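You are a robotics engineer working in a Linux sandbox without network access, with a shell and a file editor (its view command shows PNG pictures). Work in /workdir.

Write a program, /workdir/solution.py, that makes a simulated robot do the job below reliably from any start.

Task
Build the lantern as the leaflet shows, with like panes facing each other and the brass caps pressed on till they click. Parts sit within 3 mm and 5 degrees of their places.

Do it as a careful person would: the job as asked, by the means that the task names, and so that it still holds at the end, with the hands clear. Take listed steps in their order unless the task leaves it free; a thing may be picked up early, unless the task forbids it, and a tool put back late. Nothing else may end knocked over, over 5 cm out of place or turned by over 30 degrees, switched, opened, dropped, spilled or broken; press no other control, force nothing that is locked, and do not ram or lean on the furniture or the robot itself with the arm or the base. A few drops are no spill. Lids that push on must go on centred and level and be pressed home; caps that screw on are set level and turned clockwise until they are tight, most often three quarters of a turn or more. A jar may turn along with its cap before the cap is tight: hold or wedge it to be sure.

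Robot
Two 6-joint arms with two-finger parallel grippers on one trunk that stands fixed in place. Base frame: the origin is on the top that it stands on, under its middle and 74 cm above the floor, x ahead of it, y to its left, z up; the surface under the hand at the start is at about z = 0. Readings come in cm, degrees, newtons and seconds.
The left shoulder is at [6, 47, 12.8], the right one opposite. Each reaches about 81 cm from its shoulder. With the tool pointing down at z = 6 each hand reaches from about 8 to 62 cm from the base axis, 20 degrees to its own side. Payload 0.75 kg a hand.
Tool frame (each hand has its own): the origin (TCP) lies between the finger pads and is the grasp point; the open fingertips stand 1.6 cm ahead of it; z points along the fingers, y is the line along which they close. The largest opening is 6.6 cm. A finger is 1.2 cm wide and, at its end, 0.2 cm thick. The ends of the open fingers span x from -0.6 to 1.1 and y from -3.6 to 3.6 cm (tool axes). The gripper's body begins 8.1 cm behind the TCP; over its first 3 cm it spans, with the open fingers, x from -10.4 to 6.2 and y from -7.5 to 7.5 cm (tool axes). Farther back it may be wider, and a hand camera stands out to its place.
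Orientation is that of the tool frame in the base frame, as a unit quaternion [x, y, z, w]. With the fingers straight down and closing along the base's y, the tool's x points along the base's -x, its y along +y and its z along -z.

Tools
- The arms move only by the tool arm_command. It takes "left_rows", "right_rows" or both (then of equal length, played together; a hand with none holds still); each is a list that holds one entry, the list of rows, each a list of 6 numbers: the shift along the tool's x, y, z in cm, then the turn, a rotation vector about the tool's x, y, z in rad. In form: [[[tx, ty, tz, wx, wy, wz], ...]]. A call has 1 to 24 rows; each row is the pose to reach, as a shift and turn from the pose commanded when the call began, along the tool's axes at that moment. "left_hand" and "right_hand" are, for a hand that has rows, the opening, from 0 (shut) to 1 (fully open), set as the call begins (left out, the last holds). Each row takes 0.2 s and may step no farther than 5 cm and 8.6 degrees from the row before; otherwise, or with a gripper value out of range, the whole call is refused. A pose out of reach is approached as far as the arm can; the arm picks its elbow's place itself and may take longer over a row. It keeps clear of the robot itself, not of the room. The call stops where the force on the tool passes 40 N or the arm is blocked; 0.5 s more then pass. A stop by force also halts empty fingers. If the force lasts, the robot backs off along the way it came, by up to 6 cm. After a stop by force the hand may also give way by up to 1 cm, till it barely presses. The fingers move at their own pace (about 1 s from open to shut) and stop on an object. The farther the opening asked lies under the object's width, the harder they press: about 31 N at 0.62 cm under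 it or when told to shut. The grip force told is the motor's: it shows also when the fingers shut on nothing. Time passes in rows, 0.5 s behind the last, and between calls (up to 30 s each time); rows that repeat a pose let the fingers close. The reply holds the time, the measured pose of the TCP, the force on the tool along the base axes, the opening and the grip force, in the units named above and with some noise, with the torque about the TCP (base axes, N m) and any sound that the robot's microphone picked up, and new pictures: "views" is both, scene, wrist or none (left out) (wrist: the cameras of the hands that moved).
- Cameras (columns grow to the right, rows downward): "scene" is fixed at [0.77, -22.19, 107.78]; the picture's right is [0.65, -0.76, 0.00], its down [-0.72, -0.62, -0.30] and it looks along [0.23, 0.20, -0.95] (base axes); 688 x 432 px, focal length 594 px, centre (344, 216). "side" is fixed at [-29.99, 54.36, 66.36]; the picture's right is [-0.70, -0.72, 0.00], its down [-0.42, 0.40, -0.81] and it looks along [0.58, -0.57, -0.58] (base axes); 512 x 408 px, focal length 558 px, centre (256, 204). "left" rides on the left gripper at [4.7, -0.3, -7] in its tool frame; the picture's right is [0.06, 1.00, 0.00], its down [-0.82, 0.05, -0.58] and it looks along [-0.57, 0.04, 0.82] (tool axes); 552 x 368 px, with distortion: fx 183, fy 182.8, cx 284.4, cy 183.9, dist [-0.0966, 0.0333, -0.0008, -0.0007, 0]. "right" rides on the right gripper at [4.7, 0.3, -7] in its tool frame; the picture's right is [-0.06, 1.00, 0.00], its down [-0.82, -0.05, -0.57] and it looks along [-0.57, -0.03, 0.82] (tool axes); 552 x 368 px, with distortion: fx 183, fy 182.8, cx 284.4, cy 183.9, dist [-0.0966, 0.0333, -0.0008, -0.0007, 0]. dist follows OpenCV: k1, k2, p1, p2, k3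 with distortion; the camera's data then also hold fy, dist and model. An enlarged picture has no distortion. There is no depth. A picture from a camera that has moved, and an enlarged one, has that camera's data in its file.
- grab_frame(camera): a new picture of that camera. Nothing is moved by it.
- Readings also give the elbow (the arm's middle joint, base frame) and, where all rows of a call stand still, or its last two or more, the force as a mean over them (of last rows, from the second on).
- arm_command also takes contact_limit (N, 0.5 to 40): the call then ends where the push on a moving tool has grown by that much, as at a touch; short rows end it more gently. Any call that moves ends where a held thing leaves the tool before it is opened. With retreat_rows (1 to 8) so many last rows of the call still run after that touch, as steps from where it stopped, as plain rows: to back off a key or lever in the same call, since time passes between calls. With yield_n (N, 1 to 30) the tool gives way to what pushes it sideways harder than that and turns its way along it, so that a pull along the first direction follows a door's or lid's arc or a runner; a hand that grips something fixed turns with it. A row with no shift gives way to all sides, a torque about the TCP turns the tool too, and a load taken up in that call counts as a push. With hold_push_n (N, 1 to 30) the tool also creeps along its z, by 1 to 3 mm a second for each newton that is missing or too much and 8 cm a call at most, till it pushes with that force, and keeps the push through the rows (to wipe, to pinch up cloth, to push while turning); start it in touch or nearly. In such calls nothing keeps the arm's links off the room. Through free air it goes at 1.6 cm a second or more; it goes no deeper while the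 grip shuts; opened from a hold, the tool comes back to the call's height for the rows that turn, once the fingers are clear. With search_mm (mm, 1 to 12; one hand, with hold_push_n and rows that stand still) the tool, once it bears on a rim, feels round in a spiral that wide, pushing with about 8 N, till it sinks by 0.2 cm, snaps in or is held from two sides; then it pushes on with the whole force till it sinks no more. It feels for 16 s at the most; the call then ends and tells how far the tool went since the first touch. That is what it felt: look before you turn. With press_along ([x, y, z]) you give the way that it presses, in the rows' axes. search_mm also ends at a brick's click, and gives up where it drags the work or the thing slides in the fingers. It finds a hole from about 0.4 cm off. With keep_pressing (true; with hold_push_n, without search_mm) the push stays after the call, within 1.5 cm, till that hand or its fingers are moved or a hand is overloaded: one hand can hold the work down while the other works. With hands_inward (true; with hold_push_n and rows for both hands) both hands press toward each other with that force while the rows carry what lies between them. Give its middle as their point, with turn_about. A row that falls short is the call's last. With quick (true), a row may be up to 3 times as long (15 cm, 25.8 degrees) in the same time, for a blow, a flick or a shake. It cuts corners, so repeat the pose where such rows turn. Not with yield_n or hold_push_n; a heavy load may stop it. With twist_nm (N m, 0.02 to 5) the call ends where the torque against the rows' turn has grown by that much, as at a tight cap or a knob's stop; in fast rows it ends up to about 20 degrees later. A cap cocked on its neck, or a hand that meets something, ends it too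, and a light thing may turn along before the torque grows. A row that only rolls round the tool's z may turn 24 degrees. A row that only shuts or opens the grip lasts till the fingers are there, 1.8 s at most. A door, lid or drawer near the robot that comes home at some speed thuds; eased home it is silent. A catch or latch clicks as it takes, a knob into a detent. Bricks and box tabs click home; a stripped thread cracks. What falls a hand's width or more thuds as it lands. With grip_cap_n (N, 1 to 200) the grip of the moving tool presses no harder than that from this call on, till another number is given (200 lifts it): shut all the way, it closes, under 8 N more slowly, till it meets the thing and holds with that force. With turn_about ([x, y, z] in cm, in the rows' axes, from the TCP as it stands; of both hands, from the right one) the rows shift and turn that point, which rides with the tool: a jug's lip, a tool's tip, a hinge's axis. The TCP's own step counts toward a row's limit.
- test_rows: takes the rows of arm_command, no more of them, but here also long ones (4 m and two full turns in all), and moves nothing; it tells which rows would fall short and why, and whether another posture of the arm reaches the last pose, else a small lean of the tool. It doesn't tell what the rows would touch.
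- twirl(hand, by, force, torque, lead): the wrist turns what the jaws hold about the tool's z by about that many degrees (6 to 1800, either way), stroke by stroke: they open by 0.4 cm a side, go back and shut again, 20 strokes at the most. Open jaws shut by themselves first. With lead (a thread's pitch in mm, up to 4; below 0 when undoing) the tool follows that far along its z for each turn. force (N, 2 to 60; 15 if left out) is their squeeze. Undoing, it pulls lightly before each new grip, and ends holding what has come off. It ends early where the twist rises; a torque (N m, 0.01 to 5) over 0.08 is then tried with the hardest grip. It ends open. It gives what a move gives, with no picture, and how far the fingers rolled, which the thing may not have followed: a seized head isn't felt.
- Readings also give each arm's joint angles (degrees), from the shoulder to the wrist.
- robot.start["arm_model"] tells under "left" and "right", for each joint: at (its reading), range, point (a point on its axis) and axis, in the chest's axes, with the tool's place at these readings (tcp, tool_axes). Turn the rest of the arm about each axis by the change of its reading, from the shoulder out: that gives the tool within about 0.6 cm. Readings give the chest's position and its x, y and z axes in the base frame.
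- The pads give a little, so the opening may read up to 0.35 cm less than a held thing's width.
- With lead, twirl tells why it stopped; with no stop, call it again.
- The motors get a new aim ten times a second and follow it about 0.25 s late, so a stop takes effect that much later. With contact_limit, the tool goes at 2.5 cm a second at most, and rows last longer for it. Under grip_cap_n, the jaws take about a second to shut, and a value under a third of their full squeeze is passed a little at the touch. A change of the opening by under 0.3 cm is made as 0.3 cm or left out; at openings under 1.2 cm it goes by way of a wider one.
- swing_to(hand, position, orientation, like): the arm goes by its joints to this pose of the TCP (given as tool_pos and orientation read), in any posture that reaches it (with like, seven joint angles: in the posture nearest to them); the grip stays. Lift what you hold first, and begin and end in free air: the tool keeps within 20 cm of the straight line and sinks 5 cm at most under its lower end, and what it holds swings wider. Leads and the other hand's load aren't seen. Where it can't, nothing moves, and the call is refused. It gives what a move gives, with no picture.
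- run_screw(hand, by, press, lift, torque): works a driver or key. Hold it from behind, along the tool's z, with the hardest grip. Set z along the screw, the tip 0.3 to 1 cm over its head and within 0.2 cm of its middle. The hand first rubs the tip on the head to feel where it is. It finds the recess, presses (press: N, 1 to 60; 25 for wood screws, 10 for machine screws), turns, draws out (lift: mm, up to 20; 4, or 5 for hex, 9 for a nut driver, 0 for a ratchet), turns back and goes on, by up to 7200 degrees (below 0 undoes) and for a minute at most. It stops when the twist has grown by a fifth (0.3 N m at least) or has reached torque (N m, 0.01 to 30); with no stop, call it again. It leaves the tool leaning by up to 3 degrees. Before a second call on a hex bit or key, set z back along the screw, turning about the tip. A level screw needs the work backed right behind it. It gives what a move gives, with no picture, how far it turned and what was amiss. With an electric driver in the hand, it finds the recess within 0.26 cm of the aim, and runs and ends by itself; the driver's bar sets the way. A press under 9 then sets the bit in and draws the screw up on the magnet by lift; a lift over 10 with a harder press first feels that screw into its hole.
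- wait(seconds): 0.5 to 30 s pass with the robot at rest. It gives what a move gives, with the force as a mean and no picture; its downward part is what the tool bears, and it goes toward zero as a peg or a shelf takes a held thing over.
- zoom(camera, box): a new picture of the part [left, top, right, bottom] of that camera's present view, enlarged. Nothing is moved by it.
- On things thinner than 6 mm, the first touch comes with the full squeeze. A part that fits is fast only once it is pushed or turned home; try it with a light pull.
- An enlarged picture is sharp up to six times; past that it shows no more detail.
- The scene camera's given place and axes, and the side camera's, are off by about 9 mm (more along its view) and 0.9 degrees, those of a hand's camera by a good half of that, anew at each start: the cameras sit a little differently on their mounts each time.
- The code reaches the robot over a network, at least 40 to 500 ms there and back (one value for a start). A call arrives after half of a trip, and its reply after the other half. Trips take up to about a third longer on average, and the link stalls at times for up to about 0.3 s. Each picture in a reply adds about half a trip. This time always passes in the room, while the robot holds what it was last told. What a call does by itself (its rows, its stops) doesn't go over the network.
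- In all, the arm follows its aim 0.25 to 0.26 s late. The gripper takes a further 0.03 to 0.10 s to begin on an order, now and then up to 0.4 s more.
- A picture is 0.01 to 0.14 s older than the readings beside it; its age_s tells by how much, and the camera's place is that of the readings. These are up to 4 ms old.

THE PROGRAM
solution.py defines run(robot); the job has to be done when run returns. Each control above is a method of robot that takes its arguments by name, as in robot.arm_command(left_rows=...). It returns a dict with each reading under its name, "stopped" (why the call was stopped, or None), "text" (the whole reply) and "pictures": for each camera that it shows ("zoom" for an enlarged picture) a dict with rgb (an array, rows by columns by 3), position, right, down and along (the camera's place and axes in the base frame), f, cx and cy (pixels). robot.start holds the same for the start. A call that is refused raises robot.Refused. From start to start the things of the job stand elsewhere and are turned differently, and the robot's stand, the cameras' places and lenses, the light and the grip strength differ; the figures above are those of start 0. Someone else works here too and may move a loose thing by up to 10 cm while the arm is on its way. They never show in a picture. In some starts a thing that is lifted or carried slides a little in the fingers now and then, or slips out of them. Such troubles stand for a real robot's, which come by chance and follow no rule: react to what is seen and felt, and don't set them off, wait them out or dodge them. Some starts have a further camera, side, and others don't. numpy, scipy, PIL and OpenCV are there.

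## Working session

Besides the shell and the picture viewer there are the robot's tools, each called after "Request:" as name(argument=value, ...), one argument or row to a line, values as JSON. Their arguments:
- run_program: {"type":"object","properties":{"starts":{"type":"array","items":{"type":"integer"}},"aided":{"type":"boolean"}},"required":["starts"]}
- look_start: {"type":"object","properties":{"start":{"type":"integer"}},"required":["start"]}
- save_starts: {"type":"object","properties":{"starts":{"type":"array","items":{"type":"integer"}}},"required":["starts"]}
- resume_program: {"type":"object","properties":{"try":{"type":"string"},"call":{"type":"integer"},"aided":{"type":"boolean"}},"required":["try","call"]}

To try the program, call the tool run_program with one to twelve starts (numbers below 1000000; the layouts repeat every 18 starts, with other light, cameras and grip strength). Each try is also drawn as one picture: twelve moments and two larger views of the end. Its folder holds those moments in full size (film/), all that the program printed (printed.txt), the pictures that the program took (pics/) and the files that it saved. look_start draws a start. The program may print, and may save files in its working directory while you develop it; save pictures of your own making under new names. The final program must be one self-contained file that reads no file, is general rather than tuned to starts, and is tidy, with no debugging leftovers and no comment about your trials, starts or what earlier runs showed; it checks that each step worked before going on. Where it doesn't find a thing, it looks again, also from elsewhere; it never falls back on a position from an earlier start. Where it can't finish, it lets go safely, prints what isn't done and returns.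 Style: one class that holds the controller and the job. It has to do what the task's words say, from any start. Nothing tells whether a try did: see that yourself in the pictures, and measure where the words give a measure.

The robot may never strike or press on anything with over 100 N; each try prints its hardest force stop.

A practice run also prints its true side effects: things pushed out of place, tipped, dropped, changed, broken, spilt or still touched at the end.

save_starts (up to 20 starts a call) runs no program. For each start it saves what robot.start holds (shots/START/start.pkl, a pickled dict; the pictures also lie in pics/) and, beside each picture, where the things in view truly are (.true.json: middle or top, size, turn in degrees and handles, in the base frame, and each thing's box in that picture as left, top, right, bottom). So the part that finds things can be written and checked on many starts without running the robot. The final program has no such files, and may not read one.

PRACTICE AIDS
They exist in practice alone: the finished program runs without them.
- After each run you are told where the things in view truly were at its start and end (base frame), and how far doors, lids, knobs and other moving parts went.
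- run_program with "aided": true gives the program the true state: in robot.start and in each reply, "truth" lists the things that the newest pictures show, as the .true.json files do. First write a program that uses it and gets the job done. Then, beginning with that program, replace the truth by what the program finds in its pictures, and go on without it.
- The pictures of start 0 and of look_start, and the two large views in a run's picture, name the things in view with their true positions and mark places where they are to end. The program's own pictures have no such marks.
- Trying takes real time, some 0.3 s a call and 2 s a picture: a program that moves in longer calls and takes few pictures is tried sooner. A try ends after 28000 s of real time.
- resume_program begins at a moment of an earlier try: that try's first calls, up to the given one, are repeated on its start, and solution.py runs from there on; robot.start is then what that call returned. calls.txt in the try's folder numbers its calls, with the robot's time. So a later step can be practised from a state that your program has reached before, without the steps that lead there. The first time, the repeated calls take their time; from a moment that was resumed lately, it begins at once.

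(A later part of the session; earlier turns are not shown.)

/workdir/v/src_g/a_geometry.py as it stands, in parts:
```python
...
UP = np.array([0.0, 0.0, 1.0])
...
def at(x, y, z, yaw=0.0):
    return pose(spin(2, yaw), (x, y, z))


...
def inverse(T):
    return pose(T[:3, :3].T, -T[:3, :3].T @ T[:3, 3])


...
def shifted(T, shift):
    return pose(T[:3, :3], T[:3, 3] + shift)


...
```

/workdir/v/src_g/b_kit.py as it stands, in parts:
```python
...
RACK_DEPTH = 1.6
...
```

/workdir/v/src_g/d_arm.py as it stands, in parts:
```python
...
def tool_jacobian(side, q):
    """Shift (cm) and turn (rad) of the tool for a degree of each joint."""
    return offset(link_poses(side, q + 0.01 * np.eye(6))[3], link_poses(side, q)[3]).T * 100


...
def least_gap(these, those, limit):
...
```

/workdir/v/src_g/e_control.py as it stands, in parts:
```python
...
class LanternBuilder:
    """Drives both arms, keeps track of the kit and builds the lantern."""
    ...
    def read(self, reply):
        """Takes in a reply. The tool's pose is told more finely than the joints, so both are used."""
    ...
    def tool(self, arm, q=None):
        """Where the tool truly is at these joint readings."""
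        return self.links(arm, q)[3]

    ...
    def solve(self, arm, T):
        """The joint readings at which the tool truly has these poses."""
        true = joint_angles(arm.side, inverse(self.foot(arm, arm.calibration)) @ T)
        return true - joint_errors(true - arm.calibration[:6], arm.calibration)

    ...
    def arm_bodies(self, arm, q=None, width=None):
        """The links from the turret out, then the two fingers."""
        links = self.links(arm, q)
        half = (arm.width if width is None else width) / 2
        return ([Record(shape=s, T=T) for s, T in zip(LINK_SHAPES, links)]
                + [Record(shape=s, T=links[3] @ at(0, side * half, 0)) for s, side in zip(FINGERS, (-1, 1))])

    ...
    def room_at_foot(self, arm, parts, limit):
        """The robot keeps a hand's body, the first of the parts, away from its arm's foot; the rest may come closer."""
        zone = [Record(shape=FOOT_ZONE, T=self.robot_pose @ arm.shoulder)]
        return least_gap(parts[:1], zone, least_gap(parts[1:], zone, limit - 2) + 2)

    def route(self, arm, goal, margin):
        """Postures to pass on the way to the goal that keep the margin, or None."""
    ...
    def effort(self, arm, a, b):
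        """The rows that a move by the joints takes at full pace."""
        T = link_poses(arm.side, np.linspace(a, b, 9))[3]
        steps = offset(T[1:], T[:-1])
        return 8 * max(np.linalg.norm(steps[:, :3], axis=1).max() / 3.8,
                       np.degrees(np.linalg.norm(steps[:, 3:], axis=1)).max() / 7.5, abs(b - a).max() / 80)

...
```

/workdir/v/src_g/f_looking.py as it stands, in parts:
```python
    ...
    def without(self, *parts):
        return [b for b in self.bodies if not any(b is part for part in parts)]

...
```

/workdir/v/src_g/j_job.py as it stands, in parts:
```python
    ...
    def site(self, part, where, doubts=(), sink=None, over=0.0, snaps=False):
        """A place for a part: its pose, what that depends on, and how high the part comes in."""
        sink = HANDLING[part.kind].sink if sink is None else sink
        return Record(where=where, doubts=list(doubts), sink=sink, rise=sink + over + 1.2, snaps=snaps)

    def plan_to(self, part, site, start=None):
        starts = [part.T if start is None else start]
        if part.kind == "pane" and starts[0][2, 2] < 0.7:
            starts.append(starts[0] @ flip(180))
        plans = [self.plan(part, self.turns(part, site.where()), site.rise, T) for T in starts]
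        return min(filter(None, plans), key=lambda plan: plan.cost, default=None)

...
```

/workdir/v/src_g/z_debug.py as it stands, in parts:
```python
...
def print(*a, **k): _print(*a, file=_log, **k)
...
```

View /workdir/v/c251.png

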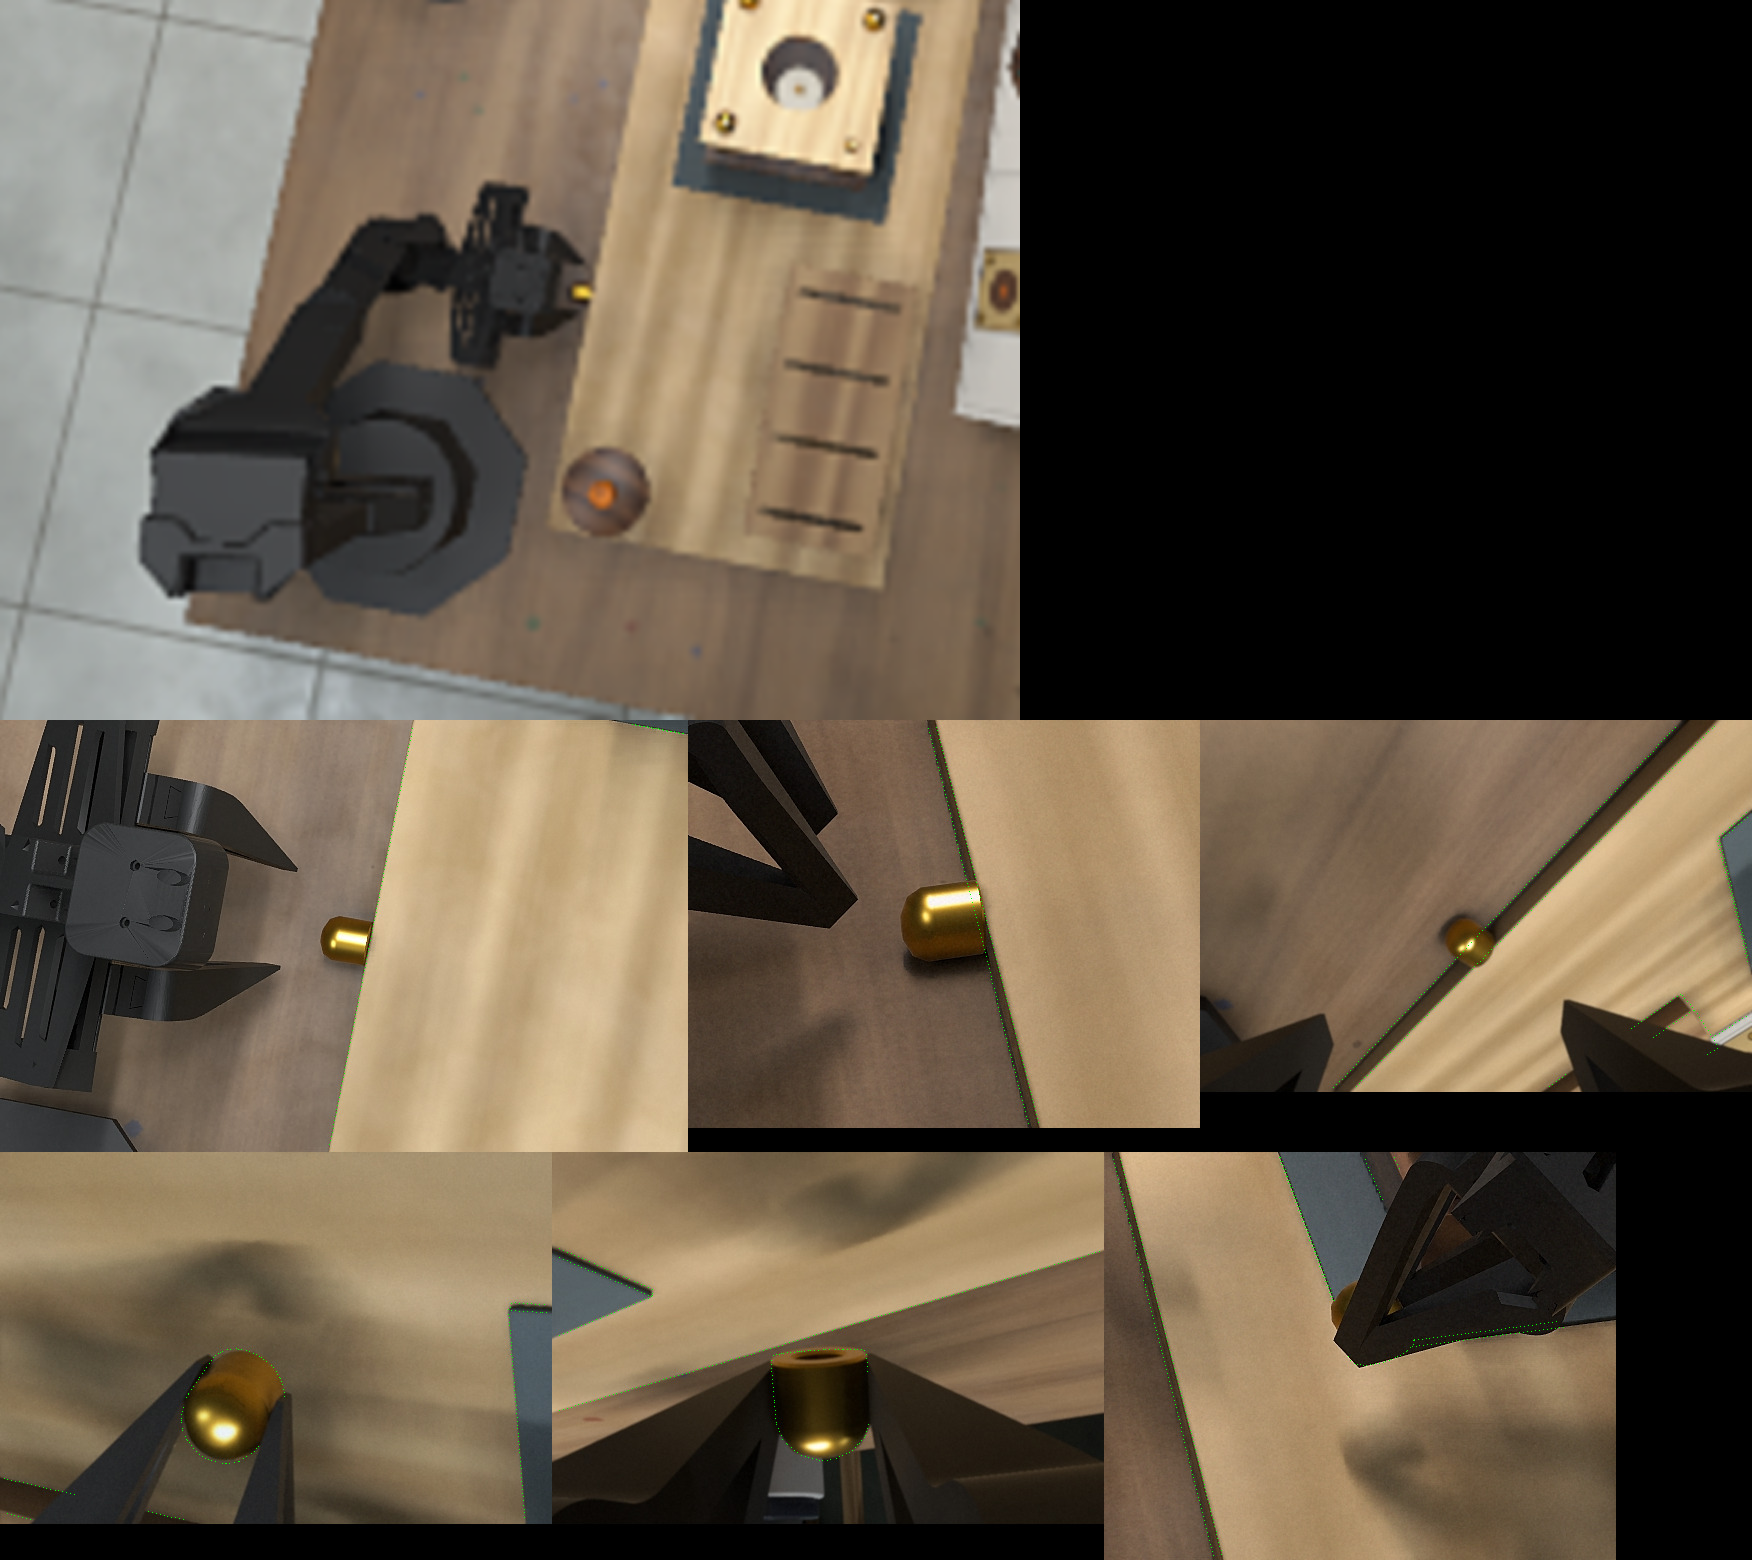

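```bash
cd /workdir && cat mock.py | head -30; cat > t46.py <<'EOF'
exec(open('mock.py').read())
def load(f):
    me=LanternBuilder.__new__(LanternBuilder); vars(me).update(pickle.load(open(f,'rb'))); return me
me=load('runs/045_start251/st/0624.pkl')
cap=min(me.caps,key=lambda c:np.linalg.norm(c.T[:2,3]-(-14.5,-20)))
stop=me.site(cap,at(-10,-14,1.4).copy,sink=RACK_DEPTH)
def gaps(arm,q,w):
    b=me.arm_bodies(arm,q,w); th=me.without(cap)
    out='fingers %.2f body %.2f fore %.2f self %.2f foot %.2f'%(least_gap(b[4:],th,5),least_gap(b[3:4],th,5),least_gap(b[2:3],th,5),least_gap(b[3:4],b[:2],9),me.room_at_foot(arm,b[3:],9))
    if arm.held: out+=' held %.2f'%least_gap([Record(shape=cap.shape,T=b[3].T@arm.grip)],th,5)
    J=tool_jacobian(arm.side,q); J[:3]/=100; Ji=np.linalg.inv(J*57.3).T
    fr=np.array([0.13*.75,0.28*3.6+0.5,0.25*3.6+.4,0.11,0.13,0.06])
    return out+' fric %.0f'%np.linalg.norm((abs(Ji[:3])@fr))
for k in range(2):
    p=me.plan_to(cap,stop); arm=p.arm; T=p.start@p.grasp
    q=me.solve(arm,T); print('cost',p.cost,'z',T[:3,2],'x',T[:3,0],'q',q,gaps(arm,q,3.8))
    arm.q=me.solve(arm,shifted(T,p.lift*UP)); arm.width=1.7; arm.held=cap; arm.grip=inverse(p.grasp)
    hover=me.solve(arm,shifted(p.goal@p.grasp,stop.rise*UP))
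    stops=me.route(arm,hover,2.5); print(len(stops))
    for a,b in zip(stops,stops[1:]):
        for q in np.linspace(a,b,int(me.effort(arm,a,b))+4): print('   ',q.round(0),me.tool(arm,q)[:3,3].round(1),gaps(arm,q,1.7))
    arm.held=None; cap.misses.append((arm,p.grasp))
EOF
python3 t46.py
```

```text
# kinematic stand-in for the robot, for planner tests
import pickle,json,glob,time,sys,os
src=''.join(open(f).read() for f in sorted(glob.glob('/workdir/src/[a-y]_*.py')))
exec(compile(src,'built','exec')); open('/tmp/built.py','w').write(src)
np.set_printoptions(precision=2,suppress=True,linewidth=200)
def truths(s):
    th={}
    for f in sorted(glob.glob(f'/workdir/shots/{s}/pics/*.true.json')):
        for t in json.load(open(f))['things']: th[(t['name'],tuple(t['centre']))]=t
    return list(th.values())
def overlay(view,bodies,sc=1,step=4,col=(0,255,0),im=None):
    if im is None: im=cv2.resize(view.rgb[:,:,::-1],None,fx=sc,fy=sc,interpolation=cv2.INTER_CUBIC)
    for b in bodies:
        p,d=visible_edges(view,b,bodies,step)
        for u in project(view,apply(b.T,p))*sc: im[int(u[1]),int(u[0])]=col
    return im
def tile(ims,cols):
    h=max(i.shape[0] for i in ims); w=max(i.shape[1] for i in ims)
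    out=np.zeros((h*((len(ims)+cols-1)//cols),w*cols,3),np.uint8)
    for k,i in enumerate(ims): out[k//cols*h:k//cols*h+i.shape[0],k%cols*w:k%cols*w+i.shape[1]]=i
    return out
def deg6(o): return np.r_[o[:3],np.degrees(o[3:])]
def fatten(v):
    v.image=cv2.GaussianBlur(np.sqrt(v.rgb.astype(np.float32)+4),(0,0),0.7); v.maps={}; return v
def builder(s):
    return LanternBuilder(Record(start=pickle.load(open(f'/workdir/shots/{s%18}/start.pkl','rb'))))
def loose(s):
    th=truths(s%18); b=np.array([t for t in th if t['name']=='lantern base'][0]['centre'])*[1,1,0]
    L=[Record(kind=t['name'].split()[-1],c=np.array(t['centre'])-b,tilt=t['tilt'],yaw=t['yaw']) for t in th if t['name'] in('battery candle','brass cap','lantern lid')]
    if s%18==15: L.append(Record(kind='cap',c=np.array([44.4,-32.7,1.0])-b,tilt=0,yaw=0))
cost 8.61784551565855 z [ 0.69  0.02 -0.73] x [-0.73 -0.02 -0.69] q [ 95.92  -1.81 154.97 -59.65  52.39 143.12] fingers 0.19 body 1.61 fore 5.00 self 4.28 foot 0.56 fric 13
2
    [ 96.  -8. 154. -55.  56. 135.] [-16.3 -20.    4.1] fingers 1.19 body 3.35 fore 5.00 self 4.28 foot 0.85 held 0.94 fric 13
    [ 95.  -7. 152. -54.  57. 127.] [-16.1 -19.6   4.3] fingers 1.30 body 4.12 fore 5.00 self 4.48 foot 1.59 held 1.15 fric 13
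    [ 94.  -6. 151. -53.  59. 120.] [-15.8 -19.3   4.5] fingers 1.40 body 4.75 fore 5.00 self 4.77 foot 2.28 held 1.34 fric 12
    [ 94.  -5. 149. -52.  60. 112.] [-15.6 -18.9   4.7] fingers 1.51 body 5.00 fore 5.00 self 4.98 foot 2.76 held 1.50 fric 12
    [ 93.  -4. 147. -52.  61. 105.] [-15.3 -18.6   4.9] fingers 1.52 body 4.55 fore 5.00 self 5.00 foot 3.91 held 1.65 fric 12
    [ 92.  -3. 146. -51.  62.  97.] [-15.1 -18.2   5. ] fingers 1.48 body 4.92 fore 5.00 self 5.63 foot 4.75 held 1.78 fric 12
    [ 91.  -2. 144. -50.  63.  89.] [-14.8 -17.9   5.2] fingers 1.69 body 5.00 fore 5.00 self 6.43 foot 5.02 held 1.89 fric 12
    [ 91.  -1. 142. -49.  64.  82.] [-14.6 -17.6   5.3] fingers 1.78 body 5.00 fore 5.00 self 7.37 foot 5.48 held 1.99 fric 11
    [ 90.   0. 141. -48.  65.  74.] [-14.3 -17.3   5.4] fingers 1.91 body 4.98 fore 5.00 self 8.46 foot 6.35 held 2.06 fric 11
    [ 89.   1. 139. -48.  66.  66.] [-14.1 -17.    5.5] fingers 2.09 body 4.54 fore 5.00 self 9.00 foot 7.41 held 2.13 fric 11
    [ 88.   2. 137. -47.  67.  59.] [-13.8 -16.7   5.6] fingers 2.24 body 4.06 fore 5.00 self 9.00 foot 8.25 held 2.19 fric 11
    [ 87.   3. 136. -46.  68.  51.] [-13.6 -16.4   5.7] fingers 2.24 body 4.19 fore 5.00 self 9.00 foot 8.88 held 2.24 fric 11
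    [ 87.   4. 134. -45.  69.  43.] [-13.3 -16.1   5.8] fingers 2.52 body 4.92 fore 5.00 self 9.00 foot 9.00 held 2.29 fric 11
    [ 86.   6. 132. -44.  70.  36.] [-13.1 -15.8   5.9] fingers 2.55 body 4.79 fore 5.00 self 9.00 foot 9.00 held 2.33 fric 11
    [ 85.   7. 131. -44.  71.  28.] [-12.8 -15.6   5.9] fingers 2.57 body 3.66 fore 5.00 self 9.00 foot 9.00 held 2.37 fric 11
    [ 84.   8. 129. -43.  73.  21.] [-12.6 -15.3   6. ] fingers 2.61 body 3.29 fore 5.00 self 9.00 foot 9.00 held 2.41 fric 11
    [ 84.   9. 128. -42.  74.  13.] [-12.3 -15.    6. ] fingers 2.65 body 3.32 fore 5.00 self 9.00 foot 9.00 held 2.45 fric 11
    [ 83.  10. 126. -41.  75.   5.] [-12.1 -14.8   6.1] fingers 2.70 body 3.30 fore 5.00 self 9.00 foot 9.00 held 2.49 fric 11
    [ 82.  11. 124. -40.  76.  -2.] [-11.9 -14.6   6.1] fingers 2.76 body 3.27 fore 5.00 self 9.00 foot 9.00 held 2.53 fric 11
    [ 81.  12. 123. -40.  77. -10.] [-11.6 -14.3   6.1] fingers 2.74 body 2.74 fore 5.00 self 9.00 foot 9.00 held 2.58 fric 11
    [ 81.  13. 121. -39.  78. -18.] [-11.4 -14.1   6.1] fingers 2.89 body 2.13 fore 5.00 self 9.00 foot 9.00 held 2.63 fric 11
    [ 80.  14. 119. -38.  79. -25.] [-11.1 -13.8   6.1] fingers 2.96 body 1.66 fore 5.00 self 9.00 foot 9.00 held 2.68 fric 11
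    [ 79.  15. 118. -37.  80. -33.] [-10.9 -13.6   6.1] fingers 3.04 body 1.10 fore 5.00 self 9.00 foot 9.00 held 2.74 fric 11
    [ 78.  16. 116. -36.  81. -41.] [-10.6 -13.4   6. ] fingers 3.13 body 1.16 fore 5.00 self 9.00 foot 9.00 held 2.80 fric 11
cost 8.770057075240324 z [ 0.59  0.01 -0.81] x [0.81 0.02 0.59] q [ 89.82  -6.41 154.36 -53.61  47.32 -48.89] fingers 0.22 body 2.19 fore 5.00 self 5.14 foot 0.56 fric 13
2
    [ 90. -12. 153. -48.  52. -57.] [-16.2 -20.    4.2] fingers 1.26 body 4.13 fore 5.00 self 5.17 foot 0.87 held 0.94 fric 13
    [ 90. -11. 152. -48.  53. -50.] [-16.  -19.8   4.4] fingers 1.32 body 3.55 fore 5.00 self 5.40 foot 1.55 held 1.11 fric 13
    [ 89. -10. 150. -48.  54. -44.] [-15.8 -19.5   4.5] fingers 1.41 body 3.20 fore 5.00 self 5.39 foot 2.42 held 1.26 fric 13
    [ 89.  -9. 149. -48.  55. -38.] [-15.6 -19.2   4.7] fingers 1.50 body 3.92 fore 5.00 self 5.20 foot 3.12 held 1.41 fric 12
    [ 89.  -8. 148. -47.  56. -32.] [-15.3 -19.    4.8] fingers 1.59 body 4.26 fore 5.00 self 5.14 foot 3.61 held 1.55 fric 12
    [ 88.  -7. 147. -47.  57. -26.] [-15.1 -18.7   4.9] fingers 1.59 body 4.75 fore 5.00 self 5.44 foot 3.81 held 1.67 fric 12
    [ 88.  -6. 146. -47.  58. -19.] [-14.9 -18.5   5.1] fingers 1.56 body 5.00 fore 5.00 self 5.83 foot 3.68 held 1.79 fric 12
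    [ 88.  -5. 144. -46.  59. -13.] [-14.7 -18.3   5.2] fingers 1.53 body 5.00 fore 5.00 self 6.32 foot 3.60 held 1.89 fric 12
    [ 87.  -4. 143. -46.  60.  -7.] [-14.5 -18.    5.3] fingers 1.50 body 5.00 fore 5.00 self 6.87 foot 3.74 held 1.98 fric 12
    [ 87.  -3. 142. -46.  61.  -1.] [-14.3 -17.8   5.4] fingers 1.75 body 5.00 fore 5.00 self 7.03 foot 4.18 held 2.06 fric 12
    [ 87.  -2. 141. -46.  62.   6.] [-14.1 -17.6   5.5] fingers 1.81 body 5.00 fore 5.00 self 8.29 foot 4.97 held 2.13 fric 11
    [ 87.  -1. 140. -45.  64.  12.] [-13.9 -17.3   5.6] fingers 1.93 body 5.00 fore 5.00 self 8.53 foot 5.67 held 2.20 fric 11
    [ 86.  -0. 138. -45.  65.  18.] [-13.7 -17.1   5.7] fingers 2.22 body 4.97 fore 5.00 self 8.88 foot 6.28 held 2.26 fric 11
    [ 86.   1. 137. -45.  66.  24.] [-13.6 -16.9   5.7] fingers 2.35 body 4.62 fore 5.00 self 9.00 foot 6.63 held 2.30 fric 11
    [ 86.   2. 136. -45.  67.  31.] [-13.4 -16.7   5.8] fingers 2.44 body 5.00 fore 5.00 self 9.00 foot 7.39 held 2.34 fric 11
    [ 85.   3. 135. -44.  68.  37.] [-13.2 -16.5   5.9] fingers 2.53 body 5.00 fore 5.00 self 9.00 foot 8.19 held 2.38 fric 11
    [ 85.   4. 134. -44.  69.  43.] [-13.  -16.3   5.9] fingers 2.62 body 4.13 fore 5.00 self 9.00 foot 9.00 held 2.41 fric 11
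    [ 85.   5. 132. -44.  70.  49.] [-12.8 -16.    6. ] fingers 2.66 body 3.20 fore 5.00 self 9.00 foot 9.00 held 2.44 fric 11
    [ 85.   6. 131. -43.  71.  55.] [-12.7 -15.8   6. ] fingers 2.67 body 2.64 fore 5.00 self 9.00 foot 9.00 held 2.46 fric 11
    [ 84.   7. 130. -43.  72.  62.] [-12.5 -15.6   6. ] fingers 2.68 body 2.29 fore 5.00 self 9.00 foot 9.00 held 2.48 fric 11
    [ 84.   8. 129. -43.  73.  68.] [-12.4 -15.4   6.1] fingers 2.70 body 2.14 fore 5.00 self 9.00 foot 9.00 held 2.50 fric 11
    [ 84.   9. 128. -43.  74.  74.] [-12.2 -15.3   6.1] fingers 2.71 body 1.99 fore 5.00 self 9.00 foot 9.00 held 2.52 fric 11
    [ 83.  10. 126. -42.  75.  80.] [-12.  -15.1   6.1] fingers 2.73 body 1.85 fore 5.00 self 9.00 foot 9.00 held 2.55 fric 11
    [ 83.  11. 125. -42.  76.  87.] [-11.9 -14.9   6.1] fingers 2.76 body 1.52 fore 5.00 self 9.00 foot 9.00 held 2.57 fric 11
    [ 83.  12. 124. -42.  77.  93.] [-11.7 -14.7   6.1] fingers 2.78 body 1.29 fore 5.00 self 9.00 foot 9.00 held 2.59 fric 11
    [ 82.  13. 123. -41.  78.  99.] [-11.6 -14.5   6.1] fingers 2.81 body 1.44 fore 5.00 self 9.00 foot 9.00 held 2.61 fric 11
    [ 82.  14. 122. -41.  79. 105.] [-11.5 -14.3   6.1] fingers 2.85 body 1.48 fore 5.00 self 9.00 foot 9.00 held 2.63 fric 11
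    [ 82.  15. 121. -41.  80. 112.] [-11.3 -14.2   6.1] fingers 2.88 body 1.98 fore 5.00 self 9.00 foot 9.00 held 2.65 fric 11
    [ 82.  16. 119. -41.  82. 118.] [-11.2 -14.    6.1] fingers 2.92 body 2.09 fore 5.00 self 9.00 foot 9.00 held 2.68 fric 11
    [ 81.  17. 118. -40.  83. 124.] [-11.  -13.8   6. ] fingers 2.97 body 2.04 fore 5.00 self 9.00 foot 9.00 held 2.70 fric 11
    [ 81.  18. 117. -40.  84. 130.] [-10.9 -13.6   6. ] fingers 3.01 body 2.01 fore 5.00 self 9.00 foot 9.00 held 2.73 fric 11
    [ 81.  19. 116. -40.  85. 137.] [-10.8 -13.5   6. ] fingers 3.06 body 1.77 fore 5.00 self 9.00 foot 9.00 held 2.77 fric 11
    [ 80.  20. 115. -40.  86. 143.] [-10.7 -13.3   5.9] fingers 3.11 body 1.27 fore 5.00 self 9.00 foot 9.00 held 2.80 fric 11
```

```bash
cd /workdir && sed -n 30,80p mock.py; cat t22.py; grep -n 'def route' -A18 src/e_control.py; grep -n 'def settle' -A16 src/e_control.py; sed -n 28,50p src/i_handling.py
```

```text
    if s%18==15: L.append(Record(kind='cap',c=np.array([44.4,-32.7,1.0])-b,tilt=0,yaw=0))
    return L
exec(open('t7.py').read().split("if __name__")[0])
for s in map(int,sys.argv[1:]):
    me=setup(s); out=[]
    def carry(part,plan,site):
        T=plan.start@plan.grasp; foot=me.room_at_foot(plan.arm,me.arm_bodies(plan.arm,me.solve(plan.arm,T),HANDLING[part.kind].wide)[3:],9)
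        if foot<4.5 or plan.cost>2.6 or part.kind in ROUND and plan.goal[2,3]<4 and np.linalg.norm(plan.goal[:2,3])>3: out.append('%s%s %s c%.1f lean%.0f foot%.1f%s'%(part.kind,plan.start[:2,3].round(0),plan.arm.name[0],plan.cost,angle_between(T[:3,2],-UP),foot,' (stop)'*bool(np.linalg.norm(plan.goal[:2,3])>9)))
        part.T=plan.goal; return True
    me.carry=carry; o=sys.stdout; sys.stdout=open('/dev/null','w'); t0=time.time()
    r=[f() for f in(me.put_candle,me.stand_posts,me.slide_in_panes,me.lay_frame,me.press_on_caps,me.put_lid)]; sys.stdout=o
    print('==',s,all(r),round(time.time()-t0),' | '.join(out),flush=True)
196:    def route(self, arm, goal, margin):
197-        """Postures to pass on the way to the goal that keep the margin, or None."""
198-        things = self.surroundings(arm)
199-        ends = [(self.tool(arm, q)[:3, 3], self.clearance(arm, q, things, margin)) for q in (arm.q, goal)]
200-
201-        def clear(a, b):
202-            count = int(self.effort(arm, a, b) * 2.5) + 2
203-            for q in sorted(np.linspace(a, b, count + 1)[1:], key=lambda q: abs(q - (a + b) / 2).sum()):
204-                place = self.tool(arm, q)[:3, 3]
205-                need = min(margin, *(gap - 0.3 + 0.2 * np.linalg.norm(place - end) for end, gap in ends))
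206-                if self.clearance(arm, q, things, need) < need:
207-                    return False
208-            return True
209-
210-        def raised(q, lift, fold):
211-            return np.clip(q + (0, -lift, fold, 0, 0, 0), JOINT_RANGE[0] - 5, JOINT_RANGE[1] + 3)
212-
213-        ways = [[]]
214-        for lift, fold in ((7, 0), (14, 0), (20, 12), (28, 5), (35, 30)):
160:    def settle(self, arm, T, point=(0, 0, 0), within=0.1, rounds=4, pace=0.6):
161-        """Glides to T, and again till this point of the tool is where T wants it. Tells the miss."""
162-        goal = T
163-        for _ in range(rounds):
164-            if not self.glide(arm, goal, pace):
165-                return np.inf
166-            now = self.tool(arm)
167-            miss = apply(T, point) - apply(now, point)
168-            askew = np.degrees(np.linalg.norm(offset(T, now)[3:])) > 1.0
169-            if np.linalg.norm(miss * (1, 1, 0.5)) < within and not askew:
170-                break
171-            goal = T if askew else shifted(now, miss)
172-        return np.linalg.norm(miss * (1, 1, 0.5))
173-
174-    def arm_bodies(self, arm, q=None, width=None):
175-        """The links from the turret out, then the two fingers."""
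176-        links = self.links(arm, q)
        """Grasps the part. Tells whether the hand has it."""
        arm, handling = plan.arm, HANDLING[part.kind]
        back, askew = at(0, 0, -handling.back), abs(plan.skew[1, 2])
        if not self.travel(arm, self.solve(arm, part.T @ plan.grasp @ plan.skew @ back), opening=handling.wide):
            return False
        if not self.inspect(arm, part):
            return False
        T = part.T @ plan.grasp @ plan.skew
        self.settle(arm, T @ at(0, 0, 1.5 - handling.back), within=0.25, rounds=2)
        if self.settle(arm, T, within=0.12, rounds=3) < 0.5:
            self.set_fingers(arm, 0)
            print("   shut", arm.width)  #D
            if -0.5 < arm.width - handling.width < 0.3 + 2.5 * askew:
                arm.held, arm.grip = part, plan.skew @ inverse(self.tool(arm)) @ part.T
                arm.grip[1, 3] -= apply(arm.grip, apply(plan.grasp, (0, 0, handling.ahead)))[1]
                return True
            self.set_fingers(arm, handling.wide)
        self.glide(arm, self.tool(arm) @ back)
        part.lost = True
        return False

    def lift(self, arm, part, height):
        """Lifts the held part clear. If it slips out, the hand draws back."""
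```

```bash
cd /workdir; ls; ls src; wc -l src/*.py; cat build.sh
```

```text
__pycache__
build.sh
dev.py
dump.py
ed.py
ev.sh
ex1.py
ex2.py
ex3.py
ex4.py
exlib.py
fitk.py
fr.py
geo0.py
kin0.py
lg.sh
meas.py
mock.py
pics
pnp1.py
pv.py
runs
sheet.py
shots
solution.py
src
start0
t1.py
t10.py
t11.py
t12.py
t13.py
t14.py
t15.py
t16.py
t17.py
t18.py
t19.py
t2.py
t20.py
t21.py
t22.py
t23.py
t24.py
t25.py
t26.py
t27.py
t28.py
t29.py
t3.py
t30.py
t31.py
t32.py
t4.py
t40.py
t41.py
t42.py
t43.py
t44.py
t45.py
t46.py
t5.py
t6.py
t7.py
t8.py
t9.py
v
vis0.py
x1.py
x10.py
x11.py
x12.py
x2.py
x3.py
x4.py
x5.py
x6.py
x7.py
x8.py
x9.py
a_geometry.py
b_kit.py
c_edges.py
d_arm.py
e_control.py
f_looking.py
g_finding.py
h_planning.py
i_handling.py
j_job.py
y_run.py
z_debug.py
   218 src/a_geometry.py
   115 src/b_kit.py
   248 src/c_edges.py
   138 src/d_arm.py
   259 src/e_control.py
   209 src/f_looking.py
   186 src/g_finding.py
   134 src/h_planning.py
   262 src/i_handling.py
   269 src/j_job.py
     4 src/y_run.py
   140 src/z_debug.py
  2182 total
#!/bin/bash
# build.sh [experiment file]: dev build; build.sh final: the clean program
cd /workdir
if [ "$1" = final ]; then cat src/[a-y]_*.py | grep -v '#D$' > solution.py; else cat src/[a-y]_*.py src/z_debug.py $1 > solution.py; fi
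python3 -m py_compile solution.py && wc -l solution.py
```

```bash
cd /workdir; cat src/e_control.py
```

```text
# ---------------------------------------------------------------- the job

class LanternBuilder:
    """Drives both arms, keeps track of the kit and builds the lantern."""

    def __init__(self, robot):
        self.robot = robot
        self.lenses = robot.start["pictures"]
        self.rng = np.random.default_rng(0)
        self.arms = [self.new_arm(name, side) for name, side in zip(HANDS, (-1, 1))]
        self.bodies = []
        self.cameras = {}
        self.board_colours = {}
        self.robot_pose = np.eye(4)
        self.snapped = False
        self.candle, self.lid, *self.caps = map(new_part, ["candle", "lid"] + ["cap"] * 4)
        self.posts = {}
        self.read(robot.start)

    def new_arm(self, name, side):
        start = self.robot.start
        tool = pose(Rotation.from_quat(start[name + "_orientation"]).as_matrix(), start[name + "_tool_pos"])
        return Record(name=name, side=side, shoulder=pose(None, SHOULDER * (1, -side, 1)), q=None, aim=None,
                      factors=LEAD_FACTORS.copy(), factor_doubt=np.diag(LEAD_DEVIATIONS.ravel() ** 2),
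                      width=FULL_OPENING, held=None, grip=None, sightings=[],
                      mount=inverse(tool) @ camera_pose(start["pictures"][name]),
                      calibration=np.zeros(len(CALIBRATION_PRIOR)), doubt=np.diag(CALIBRATION_PRIOR ** 2))

    def other(self, arm):
        return self.arms[arm is self.arms[0]]

    # ------------------------------------------------------------ readings and kinematics

    def read(self, reply):
        """Takes in a reply. The tool's pose is told more finely than the joints, so both are used."""
        self.snapped |= any(sound in reply["text"].lower() for sound in ("snap", "click"))
        weights = 1 / np.r_[[0.012] * 3, [0.0009] * 3]
        for arm in self.arms:
            q = np.delete(np.array(reply[arm.name + "_joint angles"], float), 2)
            told = pose(Rotation.from_quat(reply[arm.name + "_orientation"]).as_matrix(),
                        reply[arm.name + "_tool_pos"])
            J = tool_jacobian(arm.side, q) * weights[:, None]
            miss = offset(told, arm.shoulder @ link_poses(arm.side, q)[3]) * weights
            arm.q = q + np.linalg.solve(J.T @ J + np.eye(6) / 0.035 ** 2, J.T @ miss)
            arm.width = reply[arm.name + "_width"]
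            arm.force = np.array(reply[arm.name + "_wrist_force"])
            if arm.held:
                arm.held.T = self.tool(arm) @ arm.grip
                if arm.width < 0.4 * HANDLING[arm.held.kind].width:
                    arm.held.lost, arm.held = True, None

    def foot(self, arm, calibration):
        return self.robot_pose @ arm.shoulder @ small_poses(calibration[..., 8:14])

    def links(self, arm, q=None, calibration=None):
        q = arm.q if q is None else q
        calibration = arm.calibration if calibration is None else calibration
        foot = self.foot(arm, calibration)
        return [foot @ T for T in link_poses(arm.side, q + joint_errors(q, calibration))]

    def tool(self, arm, q=None):
        """Where the tool truly is at these joint readings."""
        return self.links(arm, q)[3]

    def eye(self, arm, q, calibration):
        return self.links(arm, q, calibration)[3] @ arm.mount @ small_poses(calibration[..., 14:])

    def solve(self, arm, T):
        """The joint readings at which the tool truly has these poses."""
        true = joint_angles(arm.side, inverse(self.foot(arm, arm.calibration)) @ T)
        return true - joint_errors(true - arm.calibration[:6], arm.calibration)

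    # ------------------------------------------------------------ moving

    def send(self, arm, aims, opening=None):
        """Plays joint aims as rows. Tells whether they all ran."""
        poses, last = [link_poses(arm.side, arm.aim)[3]], arm.aim
        for aim in aims:
            step = offset(link_poses(arm.side, aim)[3], poses[-1])
            count = int(max(np.linalg.norm(step[:3]) / 4.6, np.degrees(np.linalg.norm(step[3:])) / 8.2)) + 1
            poses += list(link_poses(arm.side, np.linspace(last, aim, count + 1)[1:])[3])
            last = aim
        hand = {} if opening is None else {arm.name + "_hand": float(np.clip(opening / FULL_OPENING, 0, 1))}
        for first in range(0, len(poses) - 1, 24):
            rows = offset(inverse(poses[first]) @ np.array(poses[first + 1:first + 25]), np.eye(4))
            reply = self.robot.arm_command(**{arm.name + "_rows": [rows.tolist()]}, **hand)
            self.read(reply)
            hand = {}
            if reply["stopped"] or "out of reach" in reply["text"]:
                self.take_aim(arm, arm.q)
                return False
        arm.aim = last
        return True

    def aims_for(self, arm, q, directions):
        """The aims that bring the joints to q when they move in these directions (0: at rest)."""
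        aims = q + (lead_terms(arm.side, q, directions) * arm.factors).sum(-1)
        if arm.held:
            weight = 0.0981 * HANDLING[arm.held.kind].mass
            aims -= weight * lever_arms(arm.side, q, apply(arm.grip, arm.held.shape.centre)) / STIFFNESS
        return aims

    def take_aim(self, arm, q):
        """Rows count from the commanded pose; a swing to a posture close by makes that pose known."""
        aim = self.aims_for(arm, q, np.zeros(6))
        T = arm.shoulder @ link_poses(arm.side, aim)[3]
        try:
            self.read(self.robot.swing_to(hand=arm.name, position=T[:3, 3].tolist(),
                                          orientation=Rotation.from_matrix(T[:3, :3]).as_quat().tolist(),
                                          like=np.insert(aim, 2, 0).tolist()))
        except self.robot.Refused:
            aim = self.aims_for(arm, arm.q, np.zeros(6))
        arm.aim = aim

    def follow(self, arm, path, opening=None, touching=False):
        """Leads the joints along a path, each aim running ahead by what friction holds back."""
        start = trailing = arm.q
        directions = []
        for q in path:
            trailing = np.clip(trailing, q - 0.03, q + 0.03)
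            directions.append((q - trailing) / 0.03)
        aims = list(self.aims_for(arm, np.array(path), np.array(directions)))
        done = self.send(arm, aims + aims[-1:], opening)
        if done and not touching:
            self.learn_leads(arm, start, path[-1], directions[-1])
        return done

    def learn_leads(self, arm, start, goal, directions):
        """Updates the lead factors from where the joints have come to rest in free air."""
        moved = arm.q - start
        directions = np.where(abs(goal - start) > 0.08, directions, np.where(abs(moved) > 0.12, np.sign(moved), 0))
        used = np.flatnonzero(abs(directions) > 0.9)
        arm.factor_doubt += np.kron(np.eye(6), np.diag([0.02 + 0.05 * min(abs(moved).max() / 30, 1), 0, 0, 0]) ** 2)
        H = (np.eye(6)[:, :, None] * lead_terms(arm.side, arm.q, directions)).reshape(6, 24)[used]
        miss = (arm.aim - self.aims_for(arm, arm.q, directions))[used]
        wobble = np.linalg.inv(tool_jacobian(arm.side, arm.q))[used, 3:] * np.radians(0.22)
        S = H @ arm.factor_doubt @ H.T + wobble @ wobble.T + 0.07 ** 2 * np.eye(len(used))
        if len(used) and miss @ np.linalg.solve(S, miss) < 60:
            gain = np.linalg.solve(S, H @ arm.factor_doubt).T
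            arm.factors += (gain @ miss).reshape(6, 4)
            arm.factor_doubt -= gain @ H @ arm.factor_doubt

    def forget_leads(self, arm):
        """Leads that were learnt while the hand touched something are wrong, so the learning starts anew."""
        arm.factors, arm.factor_doubt = LEAD_FACTORS.copy(), np.diag(LEAD_DEVIATIONS.ravel() ** 2)

    def set_fingers(self, arm, opening):
        return self.send(arm, [arm.aim] * 3, opening)

    def glide(self, arm, T, pace=1.0, opening=None, touching=False):
        """Moves the tool in a straight line, by pace cm a row. Tells whether it could."""
        start = self.tool(arm)
        step = offset(T, start)
        count = int(max(np.linalg.norm(step[:3]), np.degrees(np.linalg.norm(step[3:])) / 3) / pace) + 1
        path = self.solve(arm, np.array([nudged(start, step * (k + 1) / count) for k in range(count)]))
        if not np.isfinite(path).all() or abs(np.diff(np.vstack([arm.q, path]), axis=0)).max() > 25:
            return False
        return self.follow(arm, path, opening, touching)

    def settle(self, arm, T, point=(0, 0, 0), within=0.1, rounds=4, pace=0.6):
        """Glides to T, and again till this point of the tool is where T wants it. Tells the miss."""
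        goal = T
        for _ in range(rounds):
            if not self.glide(arm, goal, pace):
                return np.inf
            now = self.tool(arm)
            miss = apply(T, point) - apply(now, point)
            askew = np.degrees(np.linalg.norm(offset(T, now)[3:])) > 1.0
            if np.linalg.norm(miss * (1, 1, 0.5)) < within and not askew:
                break
            goal = T if askew else shifted(now, miss)
        return np.linalg.norm(miss * (1, 1, 0.5))

    def arm_bodies(self, arm, q=None, width=None):
        """The links from the turret out, then the two fingers."""
        links = self.links(arm, q)
        half = (arm.width if width is None else width) / 2
        return ([Record(shape=s, T=T) for s, T in zip(LINK_SHAPES, links)]
                + [Record(shape=s, T=links[3] @ at(0, side * half, 0)) for s, side in zip(FINGERS, (-1, 1))])

    def surroundings(self, arm):
        return self.without(arm.held) + self.arm_bodies(self.other(arm))

    def clearance(self, arm, q, things, limit, width=None):
        """Room between the things and the arm in this posture, with what it holds."""
        parts = self.arm_bodies(arm, q, width)[2:]
        if arm.held:
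            parts.append(Record(shape=arm.held.shape, T=parts[1].T @ arm.grip))
        return least_gap(parts, things, min(limit, self.room_at_foot(arm, parts[1:], limit + 2) - 1.5))

    def room_at_foot(self, arm, parts, limit):
        """The robot keeps a hand's body, the first of the parts, away from its arm's foot; the rest may come closer."""
        zone = [Record(shape=FOOT_ZONE, T=self.robot_pose @ arm.shoulder)]
        return least_gap(parts[:1], zone, least_gap(parts[1:], zone, limit - 2) + 2)

    def route(self, arm, goal, margin):
        """Postures to pass on the way to the goal that keep the margin, or None."""
        things = self.surroundings(arm)
        ends = [(self.tool(arm, q)[:3, 3], self.clearance(arm, q, things, margin)) for q in (arm.q, goal)]

        def clear(a, b):
            count = int(self.effort(arm, a, b) * 2.5) + 2
            for q in sorted(np.linspace(a, b, count + 1)[1:], key=lambda q: abs(q - (a + b) / 2).sum()):
                place = self.tool(arm, q)[:3, 3]
                need = min(margin, *(gap - 0.3 + 0.2 * np.linalg.norm(place - end) for end, gap in ends))
                if self.clearance(arm, q, things, need) < need:
                    return False
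            return True

        def raised(q, lift, fold):
            return np.clip(q + (0, -lift, fold, 0, 0, 0), JOINT_RANGE[0] - 5, JOINT_RANGE[1] + 3)

        ways = [[]]
        for lift, fold in ((7, 0), (14, 0), (20, 12), (28, 5), (35, 30)):
            first, second = raised(arm.q, lift, fold), raised(goal, lift, fold)
            ways += [[(first + second) / 2], [first, second]]
        ways += [[HOME], [raised(arm.q, 14, 0), HOME, raised(goal, 14, 0)]]
        for _ in range(40):
            ways.append([raised(q + self.rng.normal(size=6) * (12, 0, 0, 15, 15, 30), *self.rng.uniform(-5, 35, 2))
                         for q in (arm.q, goal)])
        for way in ways:
            stops = [arm.q, *way, goal]
            if all(clear(a, b) for a, b in zip(stops, stops[1:])):
                return stops
        return None

    def effort(self, arm, a, b):
        """The rows that a move by the joints takes at full pace."""
        T = link_poses(arm.side, np.linspace(a, b, 9))[3]
        steps = offset(T[1:], T[:-1])
        return 8 * max(np.linalg.norm(steps[:, :3], axis=1).max() / 3.8,
                       np.degrees(np.linalg.norm(steps[:, 3:], axis=1)).max() / 7.5, abs(b - a).max() / 80)

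    def travel(self, arm, goal, margin=2.5, opening=None):
        """Takes the arm through free air to a posture, sending the other arm home if it is in the way."""
        if not np.isfinite(goal).all():
            return False
        other = self.other(arm)
        crowded = self.clearance(arm, goal, self.arm_bodies(other), 3) < 3
        stops = None if crowded else self.route(arm, goal, margin)
        if stops is None and abs(other.q - HOME).max() > 5:
            self.go_through(other, self.route(other, HOME, margin))
        stops = stops or self.route(arm, goal, margin) or self.route(arm, goal, margin / 2)
        return self.go_through(arm, stops, opening)

    def go_through(self, arm, stops, opening=None):
        if stops is None:
            return False
        path = []
        for a, b in zip(stops, stops[1:]):
            count = int(self.effort(arm, a, b)) + 4
            pace = np.minimum(np.minimum(np.arange(count) + 1, count - np.arange(count)), 3)
            path += list(a + np.outer(np.cumsum(pace) / pace.sum(), b - a))
        done = self.follow(arm, path, opening)
        if done and np.linalg.norm((self.tool(arm) - self.tool(arm, path[-1]))[:3, 3]) > 1.1:
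            print("RESET LEADS", arm.q - path[-1])  #D
            self.forget_leads(arm)
        return done
```

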